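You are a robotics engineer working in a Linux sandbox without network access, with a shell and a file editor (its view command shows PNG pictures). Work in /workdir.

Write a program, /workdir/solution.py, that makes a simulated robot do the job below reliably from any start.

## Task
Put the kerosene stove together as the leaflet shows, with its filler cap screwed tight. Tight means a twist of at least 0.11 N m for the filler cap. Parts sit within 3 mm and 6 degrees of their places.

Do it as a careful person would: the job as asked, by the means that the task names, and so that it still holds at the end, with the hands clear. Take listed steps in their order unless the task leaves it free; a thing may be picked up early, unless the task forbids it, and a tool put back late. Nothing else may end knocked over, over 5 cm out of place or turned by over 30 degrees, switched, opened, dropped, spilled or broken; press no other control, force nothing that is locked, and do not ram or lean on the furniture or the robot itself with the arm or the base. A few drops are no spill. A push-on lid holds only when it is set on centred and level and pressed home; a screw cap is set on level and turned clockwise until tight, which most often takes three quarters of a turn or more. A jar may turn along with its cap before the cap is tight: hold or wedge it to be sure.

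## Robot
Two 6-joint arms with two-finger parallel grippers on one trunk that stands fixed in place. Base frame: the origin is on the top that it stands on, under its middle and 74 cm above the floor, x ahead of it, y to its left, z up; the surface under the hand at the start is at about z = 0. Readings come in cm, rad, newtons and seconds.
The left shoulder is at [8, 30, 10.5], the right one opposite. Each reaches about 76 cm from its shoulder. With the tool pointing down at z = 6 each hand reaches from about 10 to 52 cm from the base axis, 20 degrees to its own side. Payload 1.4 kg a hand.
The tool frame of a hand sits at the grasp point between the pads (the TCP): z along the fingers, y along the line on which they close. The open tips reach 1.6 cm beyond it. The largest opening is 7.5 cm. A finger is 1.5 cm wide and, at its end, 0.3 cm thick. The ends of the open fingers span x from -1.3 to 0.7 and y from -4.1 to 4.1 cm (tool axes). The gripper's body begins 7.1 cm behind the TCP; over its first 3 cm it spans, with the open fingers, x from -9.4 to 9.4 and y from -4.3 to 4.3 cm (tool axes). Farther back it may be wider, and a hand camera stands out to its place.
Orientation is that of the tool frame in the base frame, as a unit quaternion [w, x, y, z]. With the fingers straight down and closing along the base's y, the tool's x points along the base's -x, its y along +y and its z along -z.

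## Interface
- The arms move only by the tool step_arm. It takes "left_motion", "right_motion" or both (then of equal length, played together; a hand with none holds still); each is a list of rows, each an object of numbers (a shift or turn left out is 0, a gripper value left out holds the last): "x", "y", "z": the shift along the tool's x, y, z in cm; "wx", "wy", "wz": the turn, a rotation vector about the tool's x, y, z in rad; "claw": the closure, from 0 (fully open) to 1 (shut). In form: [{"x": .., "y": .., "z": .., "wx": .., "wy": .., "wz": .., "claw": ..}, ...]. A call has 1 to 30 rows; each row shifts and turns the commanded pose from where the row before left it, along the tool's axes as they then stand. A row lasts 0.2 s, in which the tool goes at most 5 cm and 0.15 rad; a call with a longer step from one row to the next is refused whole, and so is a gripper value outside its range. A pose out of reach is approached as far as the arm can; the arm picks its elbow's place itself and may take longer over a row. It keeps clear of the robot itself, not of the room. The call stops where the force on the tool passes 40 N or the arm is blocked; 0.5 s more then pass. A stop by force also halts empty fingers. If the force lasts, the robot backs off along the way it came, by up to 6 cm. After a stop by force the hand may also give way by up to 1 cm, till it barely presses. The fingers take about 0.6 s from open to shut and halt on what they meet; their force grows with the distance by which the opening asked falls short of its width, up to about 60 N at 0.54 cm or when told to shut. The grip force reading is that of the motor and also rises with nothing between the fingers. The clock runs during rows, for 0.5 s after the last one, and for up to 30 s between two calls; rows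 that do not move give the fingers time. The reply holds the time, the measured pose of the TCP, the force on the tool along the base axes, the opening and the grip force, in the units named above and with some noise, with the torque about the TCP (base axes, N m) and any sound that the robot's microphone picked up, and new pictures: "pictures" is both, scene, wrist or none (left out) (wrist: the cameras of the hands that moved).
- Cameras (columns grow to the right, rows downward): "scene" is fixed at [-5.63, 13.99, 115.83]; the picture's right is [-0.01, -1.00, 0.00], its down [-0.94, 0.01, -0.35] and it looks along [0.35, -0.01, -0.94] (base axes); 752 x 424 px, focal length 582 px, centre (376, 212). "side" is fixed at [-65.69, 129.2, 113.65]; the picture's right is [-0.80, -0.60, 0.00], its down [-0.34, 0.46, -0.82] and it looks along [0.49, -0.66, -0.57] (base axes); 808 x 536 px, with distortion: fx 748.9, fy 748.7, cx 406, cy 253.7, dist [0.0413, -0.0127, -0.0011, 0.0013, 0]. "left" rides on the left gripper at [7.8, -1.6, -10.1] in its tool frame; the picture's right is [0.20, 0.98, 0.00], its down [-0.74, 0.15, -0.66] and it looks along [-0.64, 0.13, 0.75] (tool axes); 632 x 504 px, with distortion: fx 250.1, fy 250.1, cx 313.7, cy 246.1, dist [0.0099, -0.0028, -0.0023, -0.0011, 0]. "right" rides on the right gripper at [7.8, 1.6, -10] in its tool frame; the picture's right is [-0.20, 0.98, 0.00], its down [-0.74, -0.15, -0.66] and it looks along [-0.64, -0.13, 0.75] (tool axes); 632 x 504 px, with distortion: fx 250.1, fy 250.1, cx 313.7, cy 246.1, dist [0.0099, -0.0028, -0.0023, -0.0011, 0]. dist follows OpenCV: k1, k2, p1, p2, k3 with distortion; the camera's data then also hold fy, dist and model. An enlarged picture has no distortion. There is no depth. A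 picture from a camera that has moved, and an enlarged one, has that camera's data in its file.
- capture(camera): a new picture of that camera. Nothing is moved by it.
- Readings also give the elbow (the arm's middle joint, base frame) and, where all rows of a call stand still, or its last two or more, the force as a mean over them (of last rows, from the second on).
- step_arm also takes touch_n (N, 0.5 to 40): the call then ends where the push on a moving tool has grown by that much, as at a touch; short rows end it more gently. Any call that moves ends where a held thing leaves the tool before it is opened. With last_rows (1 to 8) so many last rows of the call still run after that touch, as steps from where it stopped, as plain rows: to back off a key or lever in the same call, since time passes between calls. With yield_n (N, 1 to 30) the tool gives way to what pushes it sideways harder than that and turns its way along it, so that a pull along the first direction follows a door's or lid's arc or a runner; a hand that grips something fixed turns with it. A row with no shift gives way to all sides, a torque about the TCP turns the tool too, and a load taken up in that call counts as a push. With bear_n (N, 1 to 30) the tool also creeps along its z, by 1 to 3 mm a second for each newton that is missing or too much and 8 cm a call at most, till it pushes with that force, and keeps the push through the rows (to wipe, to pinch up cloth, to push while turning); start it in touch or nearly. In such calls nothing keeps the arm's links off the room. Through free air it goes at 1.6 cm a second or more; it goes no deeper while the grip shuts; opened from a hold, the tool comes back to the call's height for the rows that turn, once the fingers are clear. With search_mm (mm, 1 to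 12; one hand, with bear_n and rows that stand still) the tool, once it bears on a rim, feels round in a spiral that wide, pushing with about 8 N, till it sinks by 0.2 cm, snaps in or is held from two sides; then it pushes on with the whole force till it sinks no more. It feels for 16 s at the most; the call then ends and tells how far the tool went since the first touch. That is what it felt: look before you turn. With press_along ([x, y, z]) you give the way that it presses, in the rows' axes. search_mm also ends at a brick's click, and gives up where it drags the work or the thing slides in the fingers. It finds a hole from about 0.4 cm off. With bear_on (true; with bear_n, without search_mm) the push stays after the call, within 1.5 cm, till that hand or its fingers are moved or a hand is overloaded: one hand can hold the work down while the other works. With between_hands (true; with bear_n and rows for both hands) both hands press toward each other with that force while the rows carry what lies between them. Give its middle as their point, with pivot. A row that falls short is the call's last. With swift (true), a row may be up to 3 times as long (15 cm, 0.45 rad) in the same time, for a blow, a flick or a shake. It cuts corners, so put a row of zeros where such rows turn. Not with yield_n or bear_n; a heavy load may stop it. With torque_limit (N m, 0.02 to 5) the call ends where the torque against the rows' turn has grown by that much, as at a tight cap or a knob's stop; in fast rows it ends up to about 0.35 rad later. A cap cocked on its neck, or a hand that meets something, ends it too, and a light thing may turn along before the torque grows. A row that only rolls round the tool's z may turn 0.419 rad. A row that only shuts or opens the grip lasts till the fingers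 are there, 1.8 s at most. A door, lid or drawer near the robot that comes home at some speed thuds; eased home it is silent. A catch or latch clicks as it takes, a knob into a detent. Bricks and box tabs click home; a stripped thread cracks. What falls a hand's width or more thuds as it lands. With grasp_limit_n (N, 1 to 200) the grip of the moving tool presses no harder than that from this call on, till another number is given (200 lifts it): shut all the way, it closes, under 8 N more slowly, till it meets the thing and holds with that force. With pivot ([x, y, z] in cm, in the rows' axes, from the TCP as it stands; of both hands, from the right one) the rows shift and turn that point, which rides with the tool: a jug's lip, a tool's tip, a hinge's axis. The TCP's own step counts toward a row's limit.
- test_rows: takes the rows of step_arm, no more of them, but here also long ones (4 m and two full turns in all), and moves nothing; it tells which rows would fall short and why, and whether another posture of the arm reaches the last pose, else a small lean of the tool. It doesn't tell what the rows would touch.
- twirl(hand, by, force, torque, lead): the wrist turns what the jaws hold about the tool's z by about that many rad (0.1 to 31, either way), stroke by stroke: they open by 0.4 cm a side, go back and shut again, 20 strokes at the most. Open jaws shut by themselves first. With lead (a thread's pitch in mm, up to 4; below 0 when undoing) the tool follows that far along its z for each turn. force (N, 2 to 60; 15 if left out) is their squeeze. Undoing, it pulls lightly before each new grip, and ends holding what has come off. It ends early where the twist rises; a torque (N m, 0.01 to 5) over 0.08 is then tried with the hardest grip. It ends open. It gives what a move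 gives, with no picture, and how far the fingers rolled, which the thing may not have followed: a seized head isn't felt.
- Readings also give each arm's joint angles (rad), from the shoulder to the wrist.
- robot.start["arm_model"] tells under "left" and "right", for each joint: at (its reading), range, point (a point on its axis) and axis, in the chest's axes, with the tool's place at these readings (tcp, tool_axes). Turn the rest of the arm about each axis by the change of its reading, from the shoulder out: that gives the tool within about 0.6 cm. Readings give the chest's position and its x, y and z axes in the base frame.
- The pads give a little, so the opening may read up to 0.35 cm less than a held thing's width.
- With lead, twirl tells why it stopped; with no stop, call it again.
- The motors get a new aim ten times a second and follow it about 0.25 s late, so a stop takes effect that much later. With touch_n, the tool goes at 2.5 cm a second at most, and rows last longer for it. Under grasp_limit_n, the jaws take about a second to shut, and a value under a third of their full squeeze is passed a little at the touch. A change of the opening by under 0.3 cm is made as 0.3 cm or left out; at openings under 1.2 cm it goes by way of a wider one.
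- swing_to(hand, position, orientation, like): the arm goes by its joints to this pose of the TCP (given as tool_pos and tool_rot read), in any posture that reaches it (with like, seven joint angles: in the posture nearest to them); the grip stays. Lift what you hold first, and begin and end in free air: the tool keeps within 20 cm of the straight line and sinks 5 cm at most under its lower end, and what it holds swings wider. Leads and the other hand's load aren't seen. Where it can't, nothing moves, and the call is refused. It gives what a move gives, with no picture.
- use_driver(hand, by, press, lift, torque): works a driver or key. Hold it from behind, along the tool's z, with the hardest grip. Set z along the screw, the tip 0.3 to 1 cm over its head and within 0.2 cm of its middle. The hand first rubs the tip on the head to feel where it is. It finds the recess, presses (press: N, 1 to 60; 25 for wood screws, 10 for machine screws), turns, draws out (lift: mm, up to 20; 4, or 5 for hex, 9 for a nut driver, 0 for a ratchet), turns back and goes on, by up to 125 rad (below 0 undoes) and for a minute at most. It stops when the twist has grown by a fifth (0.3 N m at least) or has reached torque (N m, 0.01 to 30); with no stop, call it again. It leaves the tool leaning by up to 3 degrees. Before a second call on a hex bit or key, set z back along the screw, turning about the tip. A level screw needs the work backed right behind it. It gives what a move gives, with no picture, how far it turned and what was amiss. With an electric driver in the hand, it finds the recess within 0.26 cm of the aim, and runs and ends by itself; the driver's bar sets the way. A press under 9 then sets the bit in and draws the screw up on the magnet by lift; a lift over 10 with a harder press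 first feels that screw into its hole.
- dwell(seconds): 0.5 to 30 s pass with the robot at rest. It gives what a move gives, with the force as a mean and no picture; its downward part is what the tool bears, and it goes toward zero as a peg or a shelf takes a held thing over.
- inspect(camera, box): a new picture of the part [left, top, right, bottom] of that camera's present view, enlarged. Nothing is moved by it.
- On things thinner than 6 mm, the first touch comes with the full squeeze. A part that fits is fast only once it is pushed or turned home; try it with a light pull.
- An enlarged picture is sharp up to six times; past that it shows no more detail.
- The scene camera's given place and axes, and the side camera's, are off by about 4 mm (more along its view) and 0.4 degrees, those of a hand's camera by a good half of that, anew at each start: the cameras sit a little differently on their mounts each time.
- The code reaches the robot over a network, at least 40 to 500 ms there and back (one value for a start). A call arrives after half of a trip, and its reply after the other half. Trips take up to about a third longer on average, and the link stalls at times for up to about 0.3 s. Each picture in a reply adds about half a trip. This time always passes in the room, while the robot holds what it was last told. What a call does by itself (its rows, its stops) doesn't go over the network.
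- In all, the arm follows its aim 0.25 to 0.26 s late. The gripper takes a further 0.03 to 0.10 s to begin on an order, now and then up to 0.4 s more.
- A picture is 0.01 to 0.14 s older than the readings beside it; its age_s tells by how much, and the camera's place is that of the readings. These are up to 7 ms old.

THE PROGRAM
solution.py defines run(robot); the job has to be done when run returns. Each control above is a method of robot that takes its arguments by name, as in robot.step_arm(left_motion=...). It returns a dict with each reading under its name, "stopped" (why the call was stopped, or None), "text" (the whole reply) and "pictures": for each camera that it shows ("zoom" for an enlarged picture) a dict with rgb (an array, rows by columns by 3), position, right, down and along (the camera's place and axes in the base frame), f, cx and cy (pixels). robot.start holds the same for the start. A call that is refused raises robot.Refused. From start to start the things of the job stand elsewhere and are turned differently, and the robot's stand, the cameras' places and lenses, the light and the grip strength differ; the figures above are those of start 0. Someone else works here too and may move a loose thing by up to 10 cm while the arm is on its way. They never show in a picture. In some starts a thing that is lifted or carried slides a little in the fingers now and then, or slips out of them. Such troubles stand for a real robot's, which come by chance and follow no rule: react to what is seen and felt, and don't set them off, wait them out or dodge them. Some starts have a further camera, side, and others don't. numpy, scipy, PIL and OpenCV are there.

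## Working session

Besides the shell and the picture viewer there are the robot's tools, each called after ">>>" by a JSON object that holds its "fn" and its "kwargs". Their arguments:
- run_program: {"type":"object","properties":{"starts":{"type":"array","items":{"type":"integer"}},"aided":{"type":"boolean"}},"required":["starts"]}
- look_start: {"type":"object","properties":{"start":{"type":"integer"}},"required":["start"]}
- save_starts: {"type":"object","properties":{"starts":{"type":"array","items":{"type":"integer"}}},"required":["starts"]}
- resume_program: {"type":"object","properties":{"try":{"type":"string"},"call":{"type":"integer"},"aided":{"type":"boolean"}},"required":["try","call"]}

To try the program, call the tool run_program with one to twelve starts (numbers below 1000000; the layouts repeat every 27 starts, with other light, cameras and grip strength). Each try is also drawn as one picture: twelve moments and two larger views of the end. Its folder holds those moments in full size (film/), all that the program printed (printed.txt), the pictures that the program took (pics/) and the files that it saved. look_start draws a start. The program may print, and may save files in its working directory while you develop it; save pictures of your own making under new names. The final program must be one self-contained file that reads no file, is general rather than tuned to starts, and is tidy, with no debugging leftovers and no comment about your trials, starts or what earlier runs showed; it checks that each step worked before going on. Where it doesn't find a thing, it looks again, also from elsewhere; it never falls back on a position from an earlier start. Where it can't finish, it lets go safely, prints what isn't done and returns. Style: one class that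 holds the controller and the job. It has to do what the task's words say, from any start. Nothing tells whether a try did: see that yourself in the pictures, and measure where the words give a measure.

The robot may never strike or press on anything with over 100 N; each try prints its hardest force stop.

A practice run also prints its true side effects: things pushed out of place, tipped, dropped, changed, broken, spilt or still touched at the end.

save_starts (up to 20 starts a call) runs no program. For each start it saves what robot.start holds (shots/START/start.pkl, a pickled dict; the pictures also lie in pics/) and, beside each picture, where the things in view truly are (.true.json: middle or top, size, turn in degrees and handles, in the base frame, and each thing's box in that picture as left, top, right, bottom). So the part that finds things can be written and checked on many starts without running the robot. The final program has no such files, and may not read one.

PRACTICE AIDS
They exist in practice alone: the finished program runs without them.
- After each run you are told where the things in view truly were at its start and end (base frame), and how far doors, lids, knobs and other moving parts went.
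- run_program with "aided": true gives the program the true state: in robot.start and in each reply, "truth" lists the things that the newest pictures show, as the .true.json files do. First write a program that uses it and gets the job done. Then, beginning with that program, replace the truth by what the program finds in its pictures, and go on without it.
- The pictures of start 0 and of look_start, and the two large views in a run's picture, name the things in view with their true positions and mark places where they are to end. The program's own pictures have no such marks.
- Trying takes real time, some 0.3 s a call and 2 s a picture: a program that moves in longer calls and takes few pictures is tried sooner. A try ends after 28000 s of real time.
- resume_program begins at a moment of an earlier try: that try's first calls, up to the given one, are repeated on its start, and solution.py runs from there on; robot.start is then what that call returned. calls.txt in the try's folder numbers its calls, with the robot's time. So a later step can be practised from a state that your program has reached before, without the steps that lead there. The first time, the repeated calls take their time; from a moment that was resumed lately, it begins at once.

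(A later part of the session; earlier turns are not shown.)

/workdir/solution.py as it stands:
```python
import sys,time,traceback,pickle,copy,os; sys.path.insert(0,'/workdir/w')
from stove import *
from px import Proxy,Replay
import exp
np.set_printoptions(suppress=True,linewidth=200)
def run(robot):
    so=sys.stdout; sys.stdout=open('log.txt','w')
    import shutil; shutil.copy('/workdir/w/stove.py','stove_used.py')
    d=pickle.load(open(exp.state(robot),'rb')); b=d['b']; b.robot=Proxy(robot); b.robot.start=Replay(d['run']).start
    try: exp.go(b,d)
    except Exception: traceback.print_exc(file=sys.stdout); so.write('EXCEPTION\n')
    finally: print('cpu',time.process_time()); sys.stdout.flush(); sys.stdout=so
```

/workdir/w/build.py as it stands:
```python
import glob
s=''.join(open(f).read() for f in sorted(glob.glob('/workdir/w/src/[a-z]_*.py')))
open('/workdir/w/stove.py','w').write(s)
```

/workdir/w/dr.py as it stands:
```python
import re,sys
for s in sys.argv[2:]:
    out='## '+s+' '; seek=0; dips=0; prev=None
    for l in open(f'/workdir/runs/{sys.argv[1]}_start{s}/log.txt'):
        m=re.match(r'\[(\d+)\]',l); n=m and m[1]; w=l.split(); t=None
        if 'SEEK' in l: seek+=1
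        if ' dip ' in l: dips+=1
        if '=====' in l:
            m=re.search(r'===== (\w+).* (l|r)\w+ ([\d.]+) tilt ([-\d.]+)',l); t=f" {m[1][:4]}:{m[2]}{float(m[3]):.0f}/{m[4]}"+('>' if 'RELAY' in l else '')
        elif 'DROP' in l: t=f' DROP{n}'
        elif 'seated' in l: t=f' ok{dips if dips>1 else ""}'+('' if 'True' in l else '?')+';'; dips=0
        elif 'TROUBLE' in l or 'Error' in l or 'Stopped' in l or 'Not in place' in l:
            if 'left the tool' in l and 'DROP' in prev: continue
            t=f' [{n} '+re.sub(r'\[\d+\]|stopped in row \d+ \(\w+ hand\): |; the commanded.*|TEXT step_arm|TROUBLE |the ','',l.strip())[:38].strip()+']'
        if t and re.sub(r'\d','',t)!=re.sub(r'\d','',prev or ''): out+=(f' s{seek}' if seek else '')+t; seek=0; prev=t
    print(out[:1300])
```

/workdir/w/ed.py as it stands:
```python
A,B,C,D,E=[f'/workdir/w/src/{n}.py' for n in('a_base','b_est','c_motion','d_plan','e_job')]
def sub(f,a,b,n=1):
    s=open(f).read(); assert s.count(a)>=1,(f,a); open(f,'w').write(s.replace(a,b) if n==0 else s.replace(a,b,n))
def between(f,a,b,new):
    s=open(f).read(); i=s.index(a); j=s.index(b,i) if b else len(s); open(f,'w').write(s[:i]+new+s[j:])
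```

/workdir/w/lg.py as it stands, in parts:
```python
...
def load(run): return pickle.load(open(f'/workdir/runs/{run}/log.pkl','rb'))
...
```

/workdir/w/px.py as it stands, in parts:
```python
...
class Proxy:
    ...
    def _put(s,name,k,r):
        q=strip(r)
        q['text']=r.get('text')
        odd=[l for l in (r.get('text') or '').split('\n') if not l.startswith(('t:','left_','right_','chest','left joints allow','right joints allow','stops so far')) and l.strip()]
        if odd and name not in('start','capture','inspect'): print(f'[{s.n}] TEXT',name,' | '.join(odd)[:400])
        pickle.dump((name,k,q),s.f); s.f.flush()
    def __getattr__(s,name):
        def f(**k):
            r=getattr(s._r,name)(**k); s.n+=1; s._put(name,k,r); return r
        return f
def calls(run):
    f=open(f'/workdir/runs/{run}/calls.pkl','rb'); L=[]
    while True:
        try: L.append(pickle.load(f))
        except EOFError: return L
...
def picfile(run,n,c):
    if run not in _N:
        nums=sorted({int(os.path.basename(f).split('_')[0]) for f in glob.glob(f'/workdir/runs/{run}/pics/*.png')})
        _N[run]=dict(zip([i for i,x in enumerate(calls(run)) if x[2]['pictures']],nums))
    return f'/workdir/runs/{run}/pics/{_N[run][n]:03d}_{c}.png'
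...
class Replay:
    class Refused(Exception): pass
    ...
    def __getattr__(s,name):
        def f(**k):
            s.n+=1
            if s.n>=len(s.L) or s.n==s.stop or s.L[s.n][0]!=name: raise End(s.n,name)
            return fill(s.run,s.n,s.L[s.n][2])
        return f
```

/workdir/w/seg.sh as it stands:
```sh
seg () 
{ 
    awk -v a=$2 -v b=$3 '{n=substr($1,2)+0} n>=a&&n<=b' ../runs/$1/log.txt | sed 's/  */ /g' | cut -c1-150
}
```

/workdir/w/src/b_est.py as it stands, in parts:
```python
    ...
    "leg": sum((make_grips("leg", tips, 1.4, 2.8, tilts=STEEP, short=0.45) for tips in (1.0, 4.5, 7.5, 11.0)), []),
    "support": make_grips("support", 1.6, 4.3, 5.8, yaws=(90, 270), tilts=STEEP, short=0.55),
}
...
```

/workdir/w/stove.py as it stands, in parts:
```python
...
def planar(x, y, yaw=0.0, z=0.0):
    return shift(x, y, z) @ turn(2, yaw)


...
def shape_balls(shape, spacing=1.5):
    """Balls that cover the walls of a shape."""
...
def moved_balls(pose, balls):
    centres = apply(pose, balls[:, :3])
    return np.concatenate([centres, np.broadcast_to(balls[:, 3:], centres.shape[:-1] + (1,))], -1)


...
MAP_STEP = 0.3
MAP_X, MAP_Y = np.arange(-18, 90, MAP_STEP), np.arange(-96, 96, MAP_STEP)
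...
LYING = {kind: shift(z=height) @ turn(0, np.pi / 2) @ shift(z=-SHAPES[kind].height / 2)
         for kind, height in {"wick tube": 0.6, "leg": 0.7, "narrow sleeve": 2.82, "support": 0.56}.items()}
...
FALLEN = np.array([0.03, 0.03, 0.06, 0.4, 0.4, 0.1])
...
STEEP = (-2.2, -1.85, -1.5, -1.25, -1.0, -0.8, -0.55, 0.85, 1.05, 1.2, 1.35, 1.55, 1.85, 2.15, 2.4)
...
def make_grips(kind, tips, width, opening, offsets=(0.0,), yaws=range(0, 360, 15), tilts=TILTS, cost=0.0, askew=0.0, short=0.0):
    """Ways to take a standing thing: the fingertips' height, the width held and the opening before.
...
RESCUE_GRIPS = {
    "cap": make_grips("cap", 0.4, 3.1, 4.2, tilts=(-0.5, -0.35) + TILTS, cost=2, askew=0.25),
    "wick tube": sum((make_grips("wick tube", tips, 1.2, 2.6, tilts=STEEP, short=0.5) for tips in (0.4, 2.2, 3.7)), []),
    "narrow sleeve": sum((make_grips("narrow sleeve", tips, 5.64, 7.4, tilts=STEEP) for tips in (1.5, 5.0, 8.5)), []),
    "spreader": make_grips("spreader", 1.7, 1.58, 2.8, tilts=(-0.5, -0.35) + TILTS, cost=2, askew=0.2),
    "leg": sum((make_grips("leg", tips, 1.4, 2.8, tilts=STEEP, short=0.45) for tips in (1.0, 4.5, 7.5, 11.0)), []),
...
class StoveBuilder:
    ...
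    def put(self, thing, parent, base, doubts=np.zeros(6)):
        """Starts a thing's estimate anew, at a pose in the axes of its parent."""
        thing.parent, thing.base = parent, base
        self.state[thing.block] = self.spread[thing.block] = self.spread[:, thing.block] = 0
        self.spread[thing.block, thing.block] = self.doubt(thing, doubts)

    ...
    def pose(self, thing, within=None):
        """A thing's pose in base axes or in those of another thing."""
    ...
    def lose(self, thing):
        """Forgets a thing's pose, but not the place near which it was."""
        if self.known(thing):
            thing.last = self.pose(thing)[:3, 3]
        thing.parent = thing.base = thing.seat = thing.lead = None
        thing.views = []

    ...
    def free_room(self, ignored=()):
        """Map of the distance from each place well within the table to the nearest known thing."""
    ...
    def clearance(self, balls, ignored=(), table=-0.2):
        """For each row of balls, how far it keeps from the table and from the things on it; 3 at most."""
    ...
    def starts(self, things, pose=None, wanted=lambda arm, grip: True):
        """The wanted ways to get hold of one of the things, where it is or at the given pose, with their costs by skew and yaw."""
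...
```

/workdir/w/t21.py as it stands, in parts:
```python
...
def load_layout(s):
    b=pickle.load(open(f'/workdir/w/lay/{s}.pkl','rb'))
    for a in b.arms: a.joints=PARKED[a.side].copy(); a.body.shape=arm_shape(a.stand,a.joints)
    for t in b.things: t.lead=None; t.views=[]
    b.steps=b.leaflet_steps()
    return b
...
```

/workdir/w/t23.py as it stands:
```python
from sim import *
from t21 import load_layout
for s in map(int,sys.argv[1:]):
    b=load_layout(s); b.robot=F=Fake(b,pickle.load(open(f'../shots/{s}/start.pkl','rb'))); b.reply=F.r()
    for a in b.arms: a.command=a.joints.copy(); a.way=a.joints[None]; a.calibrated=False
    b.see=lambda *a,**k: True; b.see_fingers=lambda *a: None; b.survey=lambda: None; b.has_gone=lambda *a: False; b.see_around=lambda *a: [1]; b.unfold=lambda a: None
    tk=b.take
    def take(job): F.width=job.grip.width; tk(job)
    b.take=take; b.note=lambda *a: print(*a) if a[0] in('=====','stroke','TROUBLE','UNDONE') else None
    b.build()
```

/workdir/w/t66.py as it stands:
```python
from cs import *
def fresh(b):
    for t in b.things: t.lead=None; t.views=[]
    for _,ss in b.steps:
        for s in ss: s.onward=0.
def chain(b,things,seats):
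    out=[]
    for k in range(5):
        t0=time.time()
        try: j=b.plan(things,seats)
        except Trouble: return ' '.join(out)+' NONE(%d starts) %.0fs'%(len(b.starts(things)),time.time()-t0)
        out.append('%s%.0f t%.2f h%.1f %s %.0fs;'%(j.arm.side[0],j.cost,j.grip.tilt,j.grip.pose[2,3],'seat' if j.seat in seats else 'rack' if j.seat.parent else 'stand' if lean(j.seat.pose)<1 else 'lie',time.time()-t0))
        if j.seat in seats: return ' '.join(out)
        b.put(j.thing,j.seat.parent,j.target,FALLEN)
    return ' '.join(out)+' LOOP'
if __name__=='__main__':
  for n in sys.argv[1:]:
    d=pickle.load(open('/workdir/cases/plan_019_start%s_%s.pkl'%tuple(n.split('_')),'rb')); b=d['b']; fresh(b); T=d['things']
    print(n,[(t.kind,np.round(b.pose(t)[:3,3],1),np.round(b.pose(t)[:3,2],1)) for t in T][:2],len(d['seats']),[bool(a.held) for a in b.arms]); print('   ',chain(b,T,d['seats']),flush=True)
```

```bash
cd /workdir/w; python3 dr.py 020 14 17 23 5 | cut -c1-700; . ./seg.sh; seg 020_start14 150 300 | grep "find\|DROP"; cat t50.py
```

```text
## 14  narr:l3/0.65 DROP38 narr:l3/0.5 ok; leg:l2/0.5 DROP76 s2 leg:l6/1.55 ok; leg:l2/0.65 ok; leg:l2/0.5 ok; plat:l4/0.5 ok; supp:l3/0.65 DROP184 supp:l40/1.55> ok; supp:r26/-0.8> ok; supp:l5/0.65 ok3; supp:l14/0.05> [269 out of reach] supp:l17/-0.15> ok; supp:l3/0.65 DROP311 [327 no way to take support to its place] [337 GIVEN UP ONE no way to take support t] supp:l4/0.65 ok2; [352 no way to take support to its place] [366 GIVEN UP no way to take support to it] [None Not in place: cap, wick tube, wick tub]
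## 17  narr:l3/0.65 DROP44 narr:r19/1.35 ok2; leg:l3/0.35 DROP98 s2 leg:l5/1.2 ok5; leg:l3/0.5 ok; leg:l2/0.5 ok; plat:l4/0.5 ok; supp:l3/0.65 DROP251 supp:l4/0.65 ok2; supp:l4/0.85 DROP301 supp:l27/1.85> ok; supp:r16/0.85> ok; supp:r6/0.85 [388 left hand finds no place to look from] supp:r5/0.85 [417 left hand finds no place to look from] supp:r12/0.85> ok5; supp:r6/0.85 [461 left hand finds no place to look from] supp:r5/0.85 [491 left hand finds no place to look from] supp:r12/0.85> ok5; supp:r6/0.85 [546 left hand finds no place to look from] supp:r5/0.85 [570 left hand finds no place to look from] [583 GIVEN UP ONE support could not be put] [583 GIVEN UP support could not be put in] [No
## 23  narr:l4/0.85 DROP42 [58 no way to take narrow sleeve to its p] [68 GIVEN UP no way to take narrow sleeve] [None Stopped, as no way to take narrow slee] [None Not in place: cap, wick tube, wick tub]
## 5  wick:r3/0.35 DROP38 s7 [67 no way to take wick tube to its place] [81 GIVEN UP ONE no way to take wick tube] wick:r3/0.35 DROP87 s2 wick:r14/-1.5> ok; s3 wick:r7/-1.0 ok; wick:r2/0.35 DROP173 s2 wick:r16/1.85> ok; s3 wick:l6/1.55 ok; wick:r3/0.35 DROP264 s2 wick:r15/-1.5> ok; s3 wick:r6/-0.8 ok; narr:r2/0.65 DROP344 [359 no way to take narrow sleeve to its p] [369 GIVEN UP no way to take narrow sleeve] [None Stopped, as no way to take narrow slee] [None Not in place: cap, wick tube, wick tub]
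[184] DROP support [ 7.97 51.42 6.78]
[199] find support [ 0.14 -2.16 -2.15 5.55 49.05 0.55]
from t21 import *
from t66 import chain,fresh
for s in map(int,sys.argv[1:]):
  r=np.random.default_rng(s)
  for k in (1,6,6,4,8):
        b=load_layout(s); b.note=lambda *a:None
        for things,seats in b.steps[:k]:
            for t,se in zip(things,seats): b.put(t,se.parent,se.pose); t.seat=se
        things,seats=b.steps[k]; t=things[0]; seats=[seats[i] for i in r.permutation(len(seats))]
        for x,se in zip(things[1:],seats[1:]): b.put(x,se.parent,se.pose); x.seat=se
        o=b.pose(t)[:2,3]; b.lose(t); room=b.free_room()
        while True:
            p=o+r.normal(0,8,2); i,j=int((p[1]-MAP_Y[0])/MAP_STEP),int((p[0]-MAP_X[0])/MAP_STEP); P=planar(*p,r.uniform(0,6.28))@LYING[t.kind]
            if room[i,j]>0 and b.clearance(moved_balls(P,shape_balls(t.shape)),[a.body for a in b.arms],-5)>-.2: break
        b.put(t,None,P,FALLEN)
        print(s,t.kind[:6],'@%.0f,%.0f'%tuple(p),chain(b,[t],seats[:1]),flush=True)
```

```bash
cd /workdir/w; python3 - <<'E'
import cv2,numpy as np
from px import *
ims=[]
for run,n in (('020_start14',327),('020_start23',58),('020_start5',359)):
    L=calls(run); i=max(k for k in range(n+1) if L[k][0]=='capture' and L[k][1]['camera']=='scene'); ims.append(cv2.imread(picfile(run,i,'scene')))
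cv2.imwrite('/tmp/m.png',np.vstack([np.hstack(ims[:2]),np.hstack([ims[2],0*ims[2]])]))
E
. ./seg.sh; seg 020_start14 300 330 | grep "find\|DROP"; seg 020_start14 262 270 | grep "TEXT"; grep TEXT ../runs/020_start14/log.txt | cut -c1-300;  python3 t76.py 020_start14 266 269 | head -3
```

```text
[311] DROP support [14.22 4.49 6.22]
[327] find support [ 1.45 -0.78 -0.74 15.25 8.31 0.56]
[269] TEXT step_arm left hand out of reach, approached as far as the arm can: row 3 (row 3: the arm would meet the robot's body; short by 1.2 cm and 0
[269] TEXT step_arm left hand out of reach, approached as far as the arm can: row 3 (row 3: the arm would meet the robot's body; short by 1.2 cm and 0.0 rad)
267 left 5 cmd [ 0.35 -0.43  2.39  1.34  0.2   0.85] lag [  2.  -2.  15. -13.   6.  -0.] reach 14.8 14.9 [1.3, 0.4, 1.8] [14.78, 33.19, 7.5] None
269 left 5 cmd [ 0.36 -0.36  2.54  1.15  0.19  0.84] lag [   4.   42.   97. -127.   -3.    2.] reach 14.8 14.9 [0.0, -0.6, 1.1] [14.59, 33.15, 5.72] None
dict_keys(['at', 'range', 'point', 'axis', 'slides', 'tcp', 'tool_axes'])
```

View /tmp/m.png

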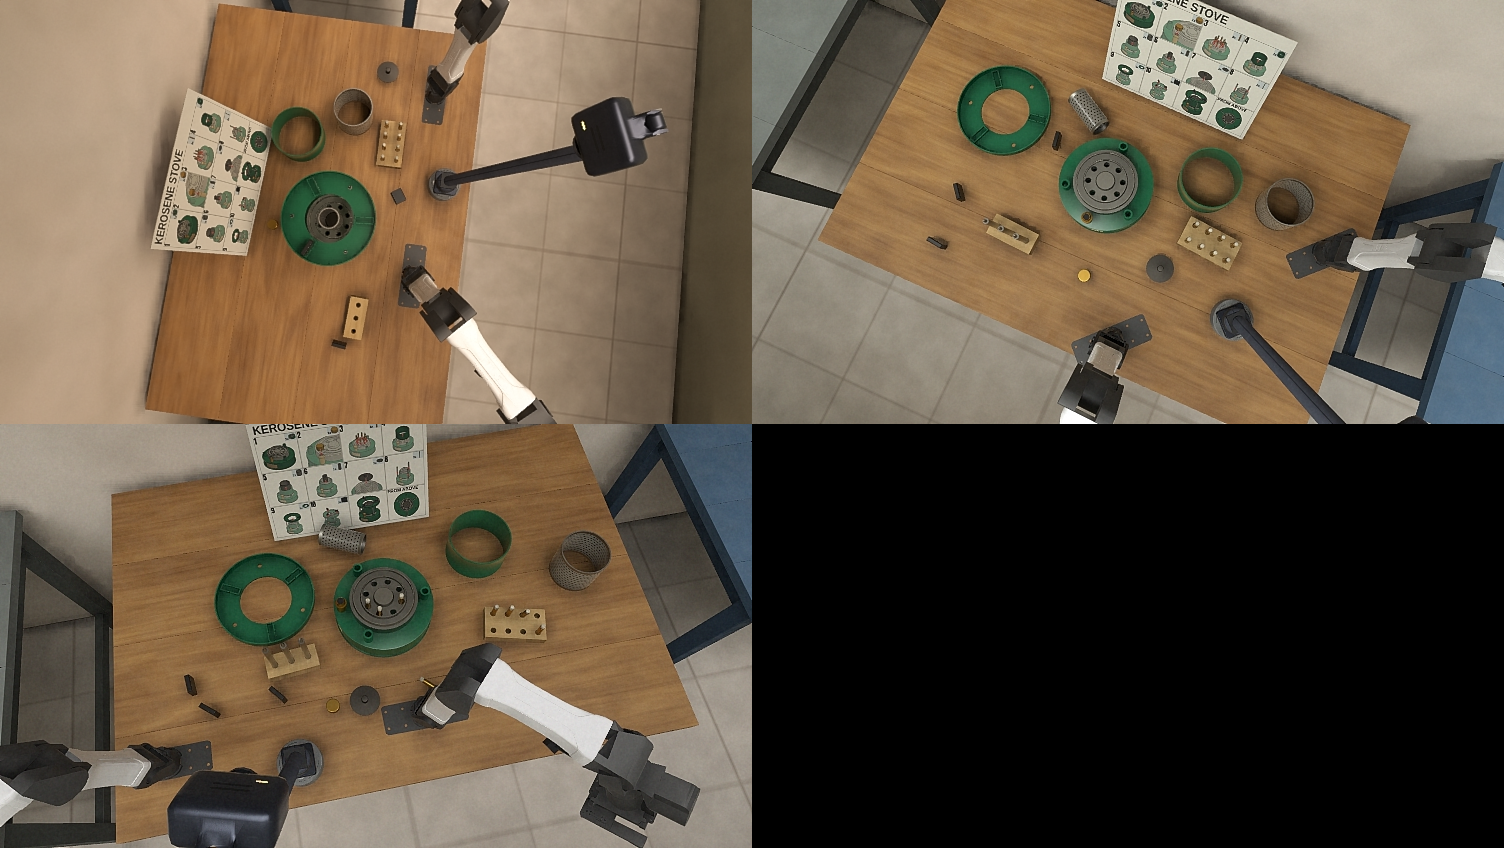

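```bash
cd /workdir/w; python3 - <<'E'
from ed import *
sub('px.py','''            r=getattr(s._r,name)(**k); s.n+=1; s._put(name,k,r); return r''','''            try: r=getattr(s._r,name)(**k)
            except s.Refused as e:
                open('refused.txt','a').write(f'{s.n} {name}\\n'); print(f'[{s.n}] TEXT REFUSED',name,str(e)[:200]); raise
            s.n+=1; s._put(name,k,r); return r''')
sub('px.py','''            s.n+=1
            if s.n>=len''','''            if name=='swing_to' and s.n+1<len(s.L) and s.L[s.n+1][0]!=name: raise s.Refused('replayed')
            s.n+=1
            if s.n>=len''')
E
cat t66.py | head -22; cat > t79.py <<'E'
from t21 import *
import stove
V={'support':{'base':RESCUE_GRIPS['support'],
  'askew':make_grips("support", 1.6, 4.3, 6.0, yaws=(90, 270), tilts=STEEP, short=0.55,askew=0.25),
  'askew+short':make_grips("support", 1.6, 4.3, 6.0, yaws=(90, 270), tilts=STEEP, short=0.8,askew=0.3)},
  'narrow sleeve':{'base':RESCUE_GRIPS['narrow sleeve'],
  'short':sum((make_grips("narrow sleeve", tips, 5.64, 7.0, tilts=STEEP,short=.5) for tips in (1.0, 5.0, 9.0)), [])}}
res={}
for s in range(0,27,2):
  r=np.random.default_rng(s)
  for k in (4,4,4,8,8,8):
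        b=load_layout(s); b.note=lambda *a:None
        for things,seats in b.steps[:k]:
            for t,se in zip(things,seats): b.put(t,se.parent,se.pose); t.seat=se
        things,seats=b.steps[k]; t=things[r.integers(len(things))]
        o=b.pose(t)[:2,3]; b.lose(t); room=b.free_room()
        while True:
            p=o+r.normal(0,8 if k==4 else 5,2); i,j=int((p[1]-MAP_Y[0])/MAP_STEP),int((p[0]-MAP_X[0])/MAP_STEP); P=planar(*p,r.uniform(0,6.28))@LYING[t.kind]
            if room[i,j]>0 and b.clearance(moved_balls(P,shape_balls(t.shape)),[a.body for a in b.arms],-5)>-.2: break
        b.put(t,None,P,FALLEN)
        for name,g in V[t.kind].items():
            RESCUE_GRIPS[t.kind]=g; res.setdefault((t.kind,name),[]).append(len(b.starts([t])))
for k,v in res.items(): print(k,np.mean(np.array(v)>0).round(2),np.median(v))
E
time python3 t79.py
```

```text
from cs import *
def fresh(b):
    for t in b.things: t.lead=None; t.views=[]
    for _,ss in b.steps:
        for s in ss: s.onward=0.
def chain(b,things,seats):
    out=[]
    for k in range(5):
        t0=time.time()
        try: j=b.plan(things,seats)
        except Trouble: return ' '.join(out)+' NONE(%d starts) %.0fs'%(len(b.starts(things)),time.time()-t0)
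        out.append('%s%.0f t%.2f h%.1f %s %.0fs;'%(j.arm.side[0],j.cost,j.grip.tilt,j.grip.pose[2,3],'seat' if j.seat in seats else 'rack' if j.seat.parent else 'stand' if lean(j.seat.pose)<1 else 'lie',time.time()-t0))
        if j.seat in seats: return ' '.join(out)
        b.put(j.thing,j.seat.parent,j.target,FALLEN)
    return ' '.join(out)+' LOOP'
if __name__=='__main__':
  for n in sys.argv[1:]:
    d=pickle.load(open('/workdir/cases/plan_019_start%s_%s.pkl'%tuple(n.split('_')),'rb')); b=d['b']; fresh(b); T=d['things']
    print(n,[(t.kind,np.round(b.pose(t)[:3,3],1),np.round(b.pose(t)[:3,2],1)) for t in T][:2],len(d['seats']),[bool(a.held) for a in b.arms]); print('   ',chain(b,T,d['seats']),flush=True)
('narrow sleeve', 'base') 0.95 18.0
('narrow sleeve', 'short') 0.95 19.0
('support', 'base') 0.95 4.5
('support', 'askew') 0.98 5.0
('support', 'askew+short') 0.98 6.0
real	0m51.928s
user	0m51.971s
sys	0m0.064s
```

```bash
cd /workdir/w; (for s in 23 5 14; do echo 020_start$s; done | xargs -P2 -n1 python3 mk.py); cat > t80.py <<'E'
from t66 import *
import glob
V={'support':{'base':RESCUE_GRIPS['support'],
  'askew':make_grips("support", 1.6, 4.3, 6.0, yaws=(90, 270), tilts=STEEP, short=0.55,askew=0.25)},
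  'narrow sleeve':{'base':RESCUE_GRIPS['narrow sleeve'],
  'short':sum((make_grips("narrow sleeve", tips, 5.64, 6.9, tilts=STEEP,short=.45) for tips in (0.5, 5.0, 9.2)), [])}}
for f in glob.glob('/workdir/cases/plan_020*'):
    k=pickle.load(open(f,'rb'))['things'][0].kind
    for name,g in V.get(k,{}).items():
        d=pickle.load(open(f,'rb')); RESCUE_GRIPS[k]=g; print(f[-15:],name,chain(d['b'],d['things'],d['seats']),flush=True)
E
python3 t80.py
```

```text
020_start23 68 69
020_start14 366 367
020_start5 369 370
_start5_359.pkl base  NONE(0 starts) 1s
_start5_359.pkl short  NONE(0 starts) 1s
start23_058.pkl base  NONE(0 starts) 0s
start23_058.pkl short  NONE(0 starts) 0s
start14_327.pkl base  NONE(0 starts) 0s
start14_327.pkl askew  NONE(0 starts) 1s
```

```bash
cd /workdir/w; python3 - <<'E'
from ed import *
sub(B,'''make_grips("support", 1.6, 4.3, 5.8, yaws=(90, 270), tilts=STEEP, short=0.55)''','''make_grips("support", 1.6, 4.3, 6.0, yaws=(90, 270), tilts=STEEP, askew=0.25, short=0.55)''')
E
python3 build.py; cat solution_dev.py; python3 smoke.py | tail -1; (python3 t23.py 3 | tail -3) ; time (seq 0 26 | xargs -P2 -n14 python3 t21.py > /tmp/t21.txt); cut -c1-250 /tmp/t21.txt | head -8; wc /tmp/t21.txt
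```

```text
import sys,time,traceback; sys.path.insert(0,'/workdir/w')
from stove import *
from px import Proxy
np.set_printoptions(suppress=True,linewidth=200)
def run(robot):
    so=sys.stdout; sys.stdout=open('log.txt','w')
    import shutil; shutil.copy('/workdir/w/stove.py','stove_used.py')
    b=StoveBuilder(Proxy(robot))
    try: b.build()
    except Exception: traceback.print_exc(file=sys.stdout); so.write('EXCEPTION\n')
    finally: print('cpu',time.process_time()); sys.stdout.flush(); sys.stdout=so
ok True
===== support left 5.358168253864745 tilt 0.5 w 4.3 t 631.2000000000039 
===== support left 6.805098377799827 tilt 0.65 w 1.12 t 663.4000000000078 
The stove is put together.
14 17s/6s cap: l5(0.0) wick: l2(0.3) l3(0.5) l2(0.3) l3(0.3) l3(0.5) l3(0.5) l3(0.3) l3(0.7) drum: l3(0.7) wide: l3(0.7) narr: l3(0.8) spre: l3(0.8) leg: l3(0.7) l3(0.5) l2(0.5) plat: l3(0.5) supp: l3(0.7) l5(0.7) l15(0.1)>s r6(0.8)
0 21s/10s cap: l5(0.0) wick: l3(0.5) l3(0.5) l3(0.5) l3(0.5) l3(0.5) l3(0.5) l3(0.7) l3(0.7) drum: l3(0.7) wide: r4(0.8) narr: l3(0.7) spre: l2(0.7) leg: l3(0.7) l3(0.3) l3(0.5) plat: l4(0.5) supp: l3(0.7) l5(0.7) r11(0.7)> l3(0.7)
15 13s/4s cap: l5(0.0) wick: r4(0.3) r3(0.7) r3(0.7) r3(0.5) r3(0.5) r3(0.5) r3(0.3) r3(0.3) drum: r3(0.7) wide: r3(0.8) narr: r9(0.2)> r3(0.8) spre: r3(0.7) leg: l4(0.7) l3(0.5) l3(0.5) plat: l4(0.5) supp: l4(0.8) l3(0.7) l8(0.5)s
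1 16s/5s cap: l5(0.1) wick: l3(0.3) l3(0.5) l3(0.3) l2(0.2) l3(0.3) l3(0.3) l3(0.5) l3(0.7) drum: l2(0.5) wide: r10(0.3)> l3(0.7) narr: l3(0.7) spre: l2(0.5) leg: l4(0.7) l3(0.5) l2(0.5) plat: l4(0.7) supp: l4(0.7) l3(0.7) l4(0.8)
2 17s/5s cap: r4(0.1) wick: r2(0.3) r2(0.3) r2(0.3) r2(0.3) r2(0.2) r2(0.3) r3(0.3) r2(0.5) drum: r2(0.5) wide: r3(0.7) narr: r3(0.8) spre: r2(0.5) leg: r3(0.7) r3(0.7) r3(0.7) plat: r12(0.3)> r4(0.5) supp: r5(0.7)s r3(0.7) r13(-0.3)> r5(0.7)
16 26s/15s cap: l5(0.0) wick: l2(0.3) l2(0.5) l2(0.3) l2(0.3) l2(0.3) l2(0.3) l3(0.3) l3(0.5) drum: l2(0.5) wide: l3(0.8) narr: l3(0.7) spre: l2(0.5) leg: l3(0.7) l3(0.5) l2(0.5) plat: l4(0.5) supp: l3(0.7) l3(0.7) l16(0.3)>s l4(0.8)
3 13s/4s cap: l4(0.0) wick: l3(0.5) l3(0.7) l3(0.3) l3(0.7) l3(0.5) l3(0.7) l3(0.7) l3(0.7) drum: l3(0.7) wide: l3(0.8) narr: l3(0.8) spre: l2(0.7) leg: l3(0.7) l3(0.7) l2(0.5) plat: l4(0.5) supp: l3(0.7) l5(0.5) l7(0.7)s
17 14s/5s cap: l5(0.0) wick: l3(0.3) l3(0.5) l3(0.3) l3(0.3) l3(0.5) l3(0.7) l3(0.5) l3(0.7) drum: l3(0.7) wide: r4(0.8) narr: l3(0.8) spre: r4(0.8) leg: l4(0.7) l3(0.5) l2(0.5) plat: l4(0.5) supp: l3(0.7) l5(0.7) l4(0.8)
  27  854 6172 /tmp/t21.txt
real	3m43.267s
user	7m9.099s
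sys	0m0.672s
```

```bash
cd /workdir/w; cat /tmp/t21.txt | head -40; cat solution_dev.py; cat build.py; wc -l src/*.py
```

```text
14 17s/6s cap: l5(0.0) wick: l2(0.3) l3(0.5) l2(0.3) l3(0.3) l3(0.5) l3(0.5) l3(0.3) l3(0.7) drum: l3(0.7) wide: l3(0.7) narr: l3(0.8) spre: l3(0.8) leg: l3(0.7) l3(0.5) l2(0.5) plat: l3(0.5) supp: l3(0.7) l5(0.7) l15(0.1)>s r6(0.8)
0 21s/10s cap: l5(0.0) wick: l3(0.5) l3(0.5) l3(0.5) l3(0.5) l3(0.5) l3(0.5) l3(0.7) l3(0.7) drum: l3(0.7) wide: r4(0.8) narr: l3(0.7) spre: l2(0.7) leg: l3(0.7) l3(0.3) l3(0.5) plat: l4(0.5) supp: l3(0.7) l5(0.7) r11(0.7)> l3(0.7)
15 13s/4s cap: l5(0.0) wick: r4(0.3) r3(0.7) r3(0.7) r3(0.5) r3(0.5) r3(0.5) r3(0.3) r3(0.3) drum: r3(0.7) wide: r3(0.8) narr: r9(0.2)> r3(0.8) spre: r3(0.7) leg: l4(0.7) l3(0.5) l3(0.5) plat: l4(0.5) supp: l4(0.8) l3(0.7) l8(0.5)s
1 16s/5s cap: l5(0.1) wick: l3(0.3) l3(0.5) l3(0.3) l2(0.2) l3(0.3) l3(0.3) l3(0.5) l3(0.7) drum: l2(0.5) wide: r10(0.3)> l3(0.7) narr: l3(0.7) spre: l2(0.5) leg: l4(0.7) l3(0.5) l2(0.5) plat: l4(0.7) supp: l4(0.7) l3(0.7) l4(0.8)
2 17s/5s cap: r4(0.1) wick: r2(0.3) r2(0.3) r2(0.3) r2(0.3) r2(0.2) r2(0.3) r3(0.3) r2(0.5) drum: r2(0.5) wide: r3(0.7) narr: r3(0.8) spre: r2(0.5) leg: r3(0.7) r3(0.7) r3(0.7) plat: r12(0.3)> r4(0.5) supp: r5(0.7)s r3(0.7) r13(-0.3)> r5(0.7)
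16 26s/15s cap: l5(0.0) wick: l2(0.3) l2(0.5) l2(0.3) l2(0.3) l2(0.3) l2(0.3) l3(0.3) l3(0.5) drum: l2(0.5) wide: l3(0.8) narr: l3(0.7) spre: l2(0.5) leg: l3(0.7) l3(0.5) l2(0.5) plat: l4(0.5) supp: l3(0.7) l3(0.7) l16(0.3)>s l4(0.8)
3 13s/4s cap: l4(0.0) wick: l3(0.5) l3(0.7) l3(0.3) l3(0.7) l3(0.5) l3(0.7) l3(0.7) l3(0.7) drum: l3(0.7) wide: l3(0.8) narr: l3(0.8) spre: l2(0.7) leg: l3(0.7) l3(0.7) l2(0.5) plat: l4(0.5) supp: l3(0.7) l5(0.5) l7(0.7)s
17 14s/5s cap: l5(0.0) wick: l3(0.3) l3(0.5) l3(0.3) l3(0.3) l3(0.5) l3(0.7) l3(0.5) l3(0.7) drum: l3(0.7) wide: r4(0.8) narr: l3(0.8) spre: r4(0.8) leg: l4(0.7) l3(0.5) l2(0.5) plat: l4(0.5) supp: l3(0.7) l5(0.7) l4(0.8)
4 13s/4s cap: l4(0.0) wick: l3(0.5) l3(0.5) l3(0.3) l3(0.7) l3(0.5) l3(0.5) l3(0.7) l3(0.8) drum: l3(0.5) wide: r4(0.8) narr: l3(0.8) spre: l3(0.5) leg: l3(0.7) l3(0.5) l4(0.4) plat: l4(0.5) supp: l3(0.7) l3(0.7) l5(0.7)
18 13s/4s cap: r5(0.0) wick: r2(0.3) r2(0.3) r2(0.3) r2(0.2) r2(0.2) r2(0.3) r2(0.2) r2(0.3) drum: r2(0.5) wide: r3(0.7) narr: r3(0.7) spre: r2(0.7) leg: r3(0.7) r2(0.5) r2(0.5) plat: r4(0.7) supp: r4(0.7) r6(0.8) r5(0.7)s
5 16s/5s cap: r5(0.0) wick: r2(0.3) r2(0.3) r2(0.3) r2(0.3) r2(0.2) r2(0.2) r3(0.3) r2(0.5) drum: r2(0.5) wide: r3(0.7) narr: r3(0.7) spre: r9(-0.1)> r2(0.5) leg: r3(0.7) r3(0.7) r3(0.5) plat: r4(0.5) supp: r4(0.7) r5(0.7) r5(0.8)s
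19 17s/5s cap: l5(0.3) wick: l3(0.3) l3(0.5) l3(0.5) l3(0.5) l3(0.3) l3(0.3) l3(0.5) l3(0.7) drum: l3(0.7) wide: l3(0.7) narr: r4(0.8) spre: r3(0.7) leg: l4(0.7) l3(0.7) l2(0.7) plat: l4(0.7) supp: l4(0.8) l3(0.7) l5(0.7)
6 13s/5s cap: r5(0.3) wick: r3(0.5) r3(0.5) r3(0.5) r3(0.5) r3(0.3) r3(0.3) r3(0.3) r3(0.3) drum: r3(0.7) wide: r3(0.8) narr: r3(0.8) spre: r3(0.7) leg: r3(0.7) l3(0.7) l3(0.7) plat: l4(0.8) supp: l3(0.7) l8(0.8)s r8(0.7)s
20 15s/4s cap: l6(0.5) wick: l3(0.5) l3(0.7) l3(0.5) l3(0.5) l3(0.5) l3(0.7) l3(0.8) l3(0.7) drum: l3(0.8) wide: r9(0.2)> l3(0.7) narr: l3(0.8) spre: l3(0.7) leg: l3(0.5) l3(0.5) l5(0.8) plat: l4(0.8) supp: l4(0.8) l3(0.5) l5(0.8)
7 19s/8s cap: r4(0.1) wick: r2(0.5) r2(0.3) r3(0.3) r2(0.3) r2(0.3) r2(0.3) r2(0.5) r3(0.3) drum: r2(0.5) wide: r3(0.8) narr: l10(0.8)> r3(0.8) spre: r3(0.5) leg: r3(0.8) r3(0.5) r2(0.7) plat: r11(0.2)> r3(0.7) supp: r5(0.7) r8(0.7)s r8(0.8)s
21 20s/9s cap: l5(0.1) wick: l2(0.3) l2(0.3) l2(0.3) l3(0.3) l2(0.3) l3(0.3) l3(0.5) l3(0.5) drum: l2(0.5) wide: l3(0.8) narr: l3(0.7) spre: l3(0.5) leg: l3(0.7) l2(0.5) l2(0.5) plat: l4(0.7) supp: l4(0.7) l4(0.8) l10(0.1)> l4(0.7)
8 17s/5s cap: l5(0.1) wick: l2(0.3) l3(0.3) l3(0.2) l2(0.2) l2(0.2) l3(0.3) l3(0.5) l3(0.7) drum: l2(0.5) wide: r9(0.2)> l3(0.7) narr: l3(0.7) spre: l3(0.5) leg: l3(0.7) l3(0.5) l3(0.5) plat: l3(0.5) supp: l3(0.7) l5(0.7) l3(0.7)
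22 13s/4s cap: r5(0.3) wick: r3(0.3) r2(0.5) r3(0.3) r3(0.3) r3(0.3) r3(0.3) r2(0.3) r2(0.5) drum: r2(0.5) wide: r3(0.8) narr: r3(0.7) spre: r3(0.5) leg: r3(0.7) r5(0.7) r3(0.7) plat: r5(0.8) supp: r4(0.8) r5(0.7) r4(0.7)
9 13s/3s cap: l6(0.3) wick: l2(0.3) l2(0.3) l2(0.3) l3(0.3) l2(0.3) l2(0.3) l2(0.3) l2(0.5) drum: l2(0.5) wide: l3(0.7) narr: l3(0.8) spre: l3(0.5) leg: l3(0.5) l3(0.7) l2(0.5) plat: l3(0.5) supp: l3(0.8) l5(0.7) l5(0.7)
23 14s/4s cap: l5(0.0) wick: l3(0.5) l3(0.5) l3(0.3) l3(0.5) l3(0.3) l3(0.5) l3(0.5) l3(0.7) drum: l3(0.7) wide: l3(0.8) narr: l3(0.8) spre: l3(0.5) leg: l3(0.7) l3(0.7) l2(0.7) plat: l5(0.8) supp: l3(0.8) l4(0.7) l6(0.8)
24 12s/4s cap: r5(0.1) wick: r3(0.5) r3(0.5) r3(0.3) r3(0.3) r3(0.3) r3(0.3) r3(0.2) r3(0.3) drum: r2(0.7) wide: r3(0.7) narr: r4(0.7) spre: r3(0.7) leg: r3(0.7) r5(0.8) r3(0.7) plat: l5(0.7) supp: l5(0.7) l6(0.7) r7(0.8)
10 19s/10s cap: r5(0.0) wick: r2(0.3) r2(0.3) r2(0.3) r3(0.2) r2(0.2) r2(0.2) r2(0.2) r2(0.2) drum: r2(0.5) wide: r3(0.7) narr: r3(0.8) spre: r2(0.7) leg: r3(0.7) r3(0.7) r3(0.7) plat: l5(0.7) supp: l5(0.8) l5(0.8) r8(0.5)s
25 14s/4s cap: l5(0.0) wick: r3(0.5) r3(0.5) r3(0.7) r3(0.5) r3(0.5) r3(0.5) r3(0.7) r3(0.5) drum: r3(0.7) wide: r3(0.8) narr: r3(0.8) spre: r3(0.7) leg: l4(0.7) l3(0.5) l3(0.5) plat: l3(0.5) supp: l3(0.8) l3(0.7) l5(0.7)
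11 15s/4s cap: l5(0.0) wick: l3(0.5) l3(0.5) l3(0.3) l3(0.5) l3(0.7) l3(0.5) l3(0.7) r8(0.1)>R l3(0.3) drum: l3(0.7) wide: r4(0.8) narr: l3(0.8) spre: l3(0.7) leg: l3(0.7) l3(0.5) l2(0.5) plat: l3(0.5) supp: l3(0.7) l5(0.5) l3(0.8)
12 17s/6s cap: l4(0.1) wick: l2(0.3) l3(0.5) l3(0.3) l3(0.3) l2(0.3) l3(0.3) l3(0.5) l3(0.7) drum: l2(0.5) wide: l3(0.8) narr: r10(0.8)> l3(0.7) spre: l3(0.5) leg: l3(0.7) l2(0.5) l2(0.5) plat: l4(0.5) supp: l3(0.7) l4(0.8) l5(0.7)s
26 21s/11s cap: l4(0.0) wick: l3(0.5) l3(0.5) l3(0.5) l3(0.3) l3(0.7) l3(0.5) l3(0.7) l3(0.7) drum: l3(0.7) wide: r4(0.8) narr: l3(0.7) spre: l3(0.7) leg: l3(0.7) l3(0.5) l3(0.5) plat: l3(0.5) supp: l3(0.7) l3(0.7) r27(0.8)>s l5(0.7)
13 13s/4s cap: r5(0.1) wick: r3(0.5) r3(0.5) r3(0.3) r3(0.5) r3(0.3) r3(0.3) r3(0.3) r3(0.2) drum: r3(0.7) wide: r3(0.7) narr: r3(0.8) spre: r3(0.7) leg: r3(0.8) r3(0.8) r3(0.8) plat: l13(0.2)> l4(0.8) supp: l3(0.7) l6(0.8) r11(0.8)s
import sys,time,traceback; sys.path.insert(0,'/workdir/w')
from stove import *
from px import Proxy
np.set_printoptions(suppress=True,linewidth=200)
def run(robot):
    so=sys.stdout; sys.stdout=open('log.txt','w')
    import shutil; shutil.copy('/workdir/w/stove.py','stove_used.py')
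    b=StoveBuilder(Proxy(robot))
    try: b.build()
    except Exception: traceback.print_exc(file=sys.stdout); so.write('EXCEPTION\n')
    finally: print('cpu',time.process_time()); sys.stdout.flush(); sys.stdout=so
import glob
s=''.join(open(f).read() for f in sorted(glob.glob('/workdir/w/src/[a-z]_*.py')))
open('/workdir/w/stove.py','w').write(s)
   748 src/a_base.py
   634 src/b_est.py
   154 src/c_motion.py
   249 src/d_plan.py
   446 src/e_job.py
  2231 total
```

```bash
cd /workdir/w; python3 build.py; python3 smoke.py | tail -3; cp solution_dev.py ../solution.py; cat px.py | head -60
```

```text
===== leg left 3.45127585751422 tilt 1.35 w 1.4 t 10.0 
WATCH [ -7.673 -19.238  15.428]
ok True
"""Logging proxy and replay robot."""
import pickle,time,os,glob,numpy as np,cv2,json
def strip(r):
    r=dict(r); r.pop('text',None) if not r.get('stopped') and 'keep' not in r else None
    r['pictures']={c:{k:v for k,v in p.items() if k!='rgb'} for c,p in (r.get('pictures') or {}).items()}
    return r
class Proxy:
    def __init__(s,robot):
        s._r=robot; s.start=robot.start; s.Refused=robot.Refused; s.n=0; s.f=open('calls.pkl','wb'); s._put('start',{},robot.start)
    def _put(s,name,k,r):
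        q=strip(r)
        q['text']=r.get('text')
        odd=[l for l in (r.get('text') or '').split('\n') if not l.startswith(('t:','left_','right_','chest','left joints allow','right joints allow','stops so far')) and l.strip()]
        if odd and name not in('start','capture','inspect'): print(f'[{s.n}] TEXT',name,' | '.join(odd)[:400])
        pickle.dump((name,k,q),s.f); s.f.flush()
    def __getattr__(s,name):
        def f(**k):
            try: r=getattr(s._r,name)(**k)
            except s.Refused as e:
                open('refused.txt','a').write(f'{s.n} {name}\n'); print(f'[{s.n}] TEXT REFUSED',name,str(e)[:200]); raise
            s.n+=1; s._put(name,k,r); return r
        return f
def calls(run):
    f=open(f'/workdir/runs/{run}/calls.pkl','rb'); L=[]
    while True:
        try: L.append(pickle.load(f))
        except EOFError: return L
_N={}
def picfile(run,n,c):
    if run not in _N:
        nums=sorted({int(os.path.basename(f).split('_')[0]) for f in glob.glob(f'/workdir/runs/{run}/pics/*.png')})
        _N[run]=dict(zip([i for i,x in enumerate(calls(run)) if x[2]['pictures']],nums))
    return f'/workdir/runs/{run}/pics/{_N[run][n]:03d}_{c}.png'
def fill(run,n,r):
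    r=dict(r); r['pictures']={c:dict(p,rgb=cv2.imread(picfile(run,n,c))[...,::-1].copy()) for c,p in r['pictures'].items()}
    return r
class End(BaseException): pass
class Replay:
    class Refused(Exception): pass
    def __init__(s,run,stop=None):
        s.run=run; s.L=calls(run); s.n=0; s.start=fill(run,0,s.L[0][2]); s.stop=stop
    def __getattr__(s,name):
        def f(**k):
            if name=='swing_to' and s.n+1<len(s.L) and s.L[s.n+1][0]!=name: raise s.Refused('replayed')
            s.n+=1
            if s.n>=len(s.L) or s.n==s.stop or s.L[s.n][0]!=name: raise End(s.n,name)
            return fill(s.run,s.n,s.L[s.n][2])
        return f
```

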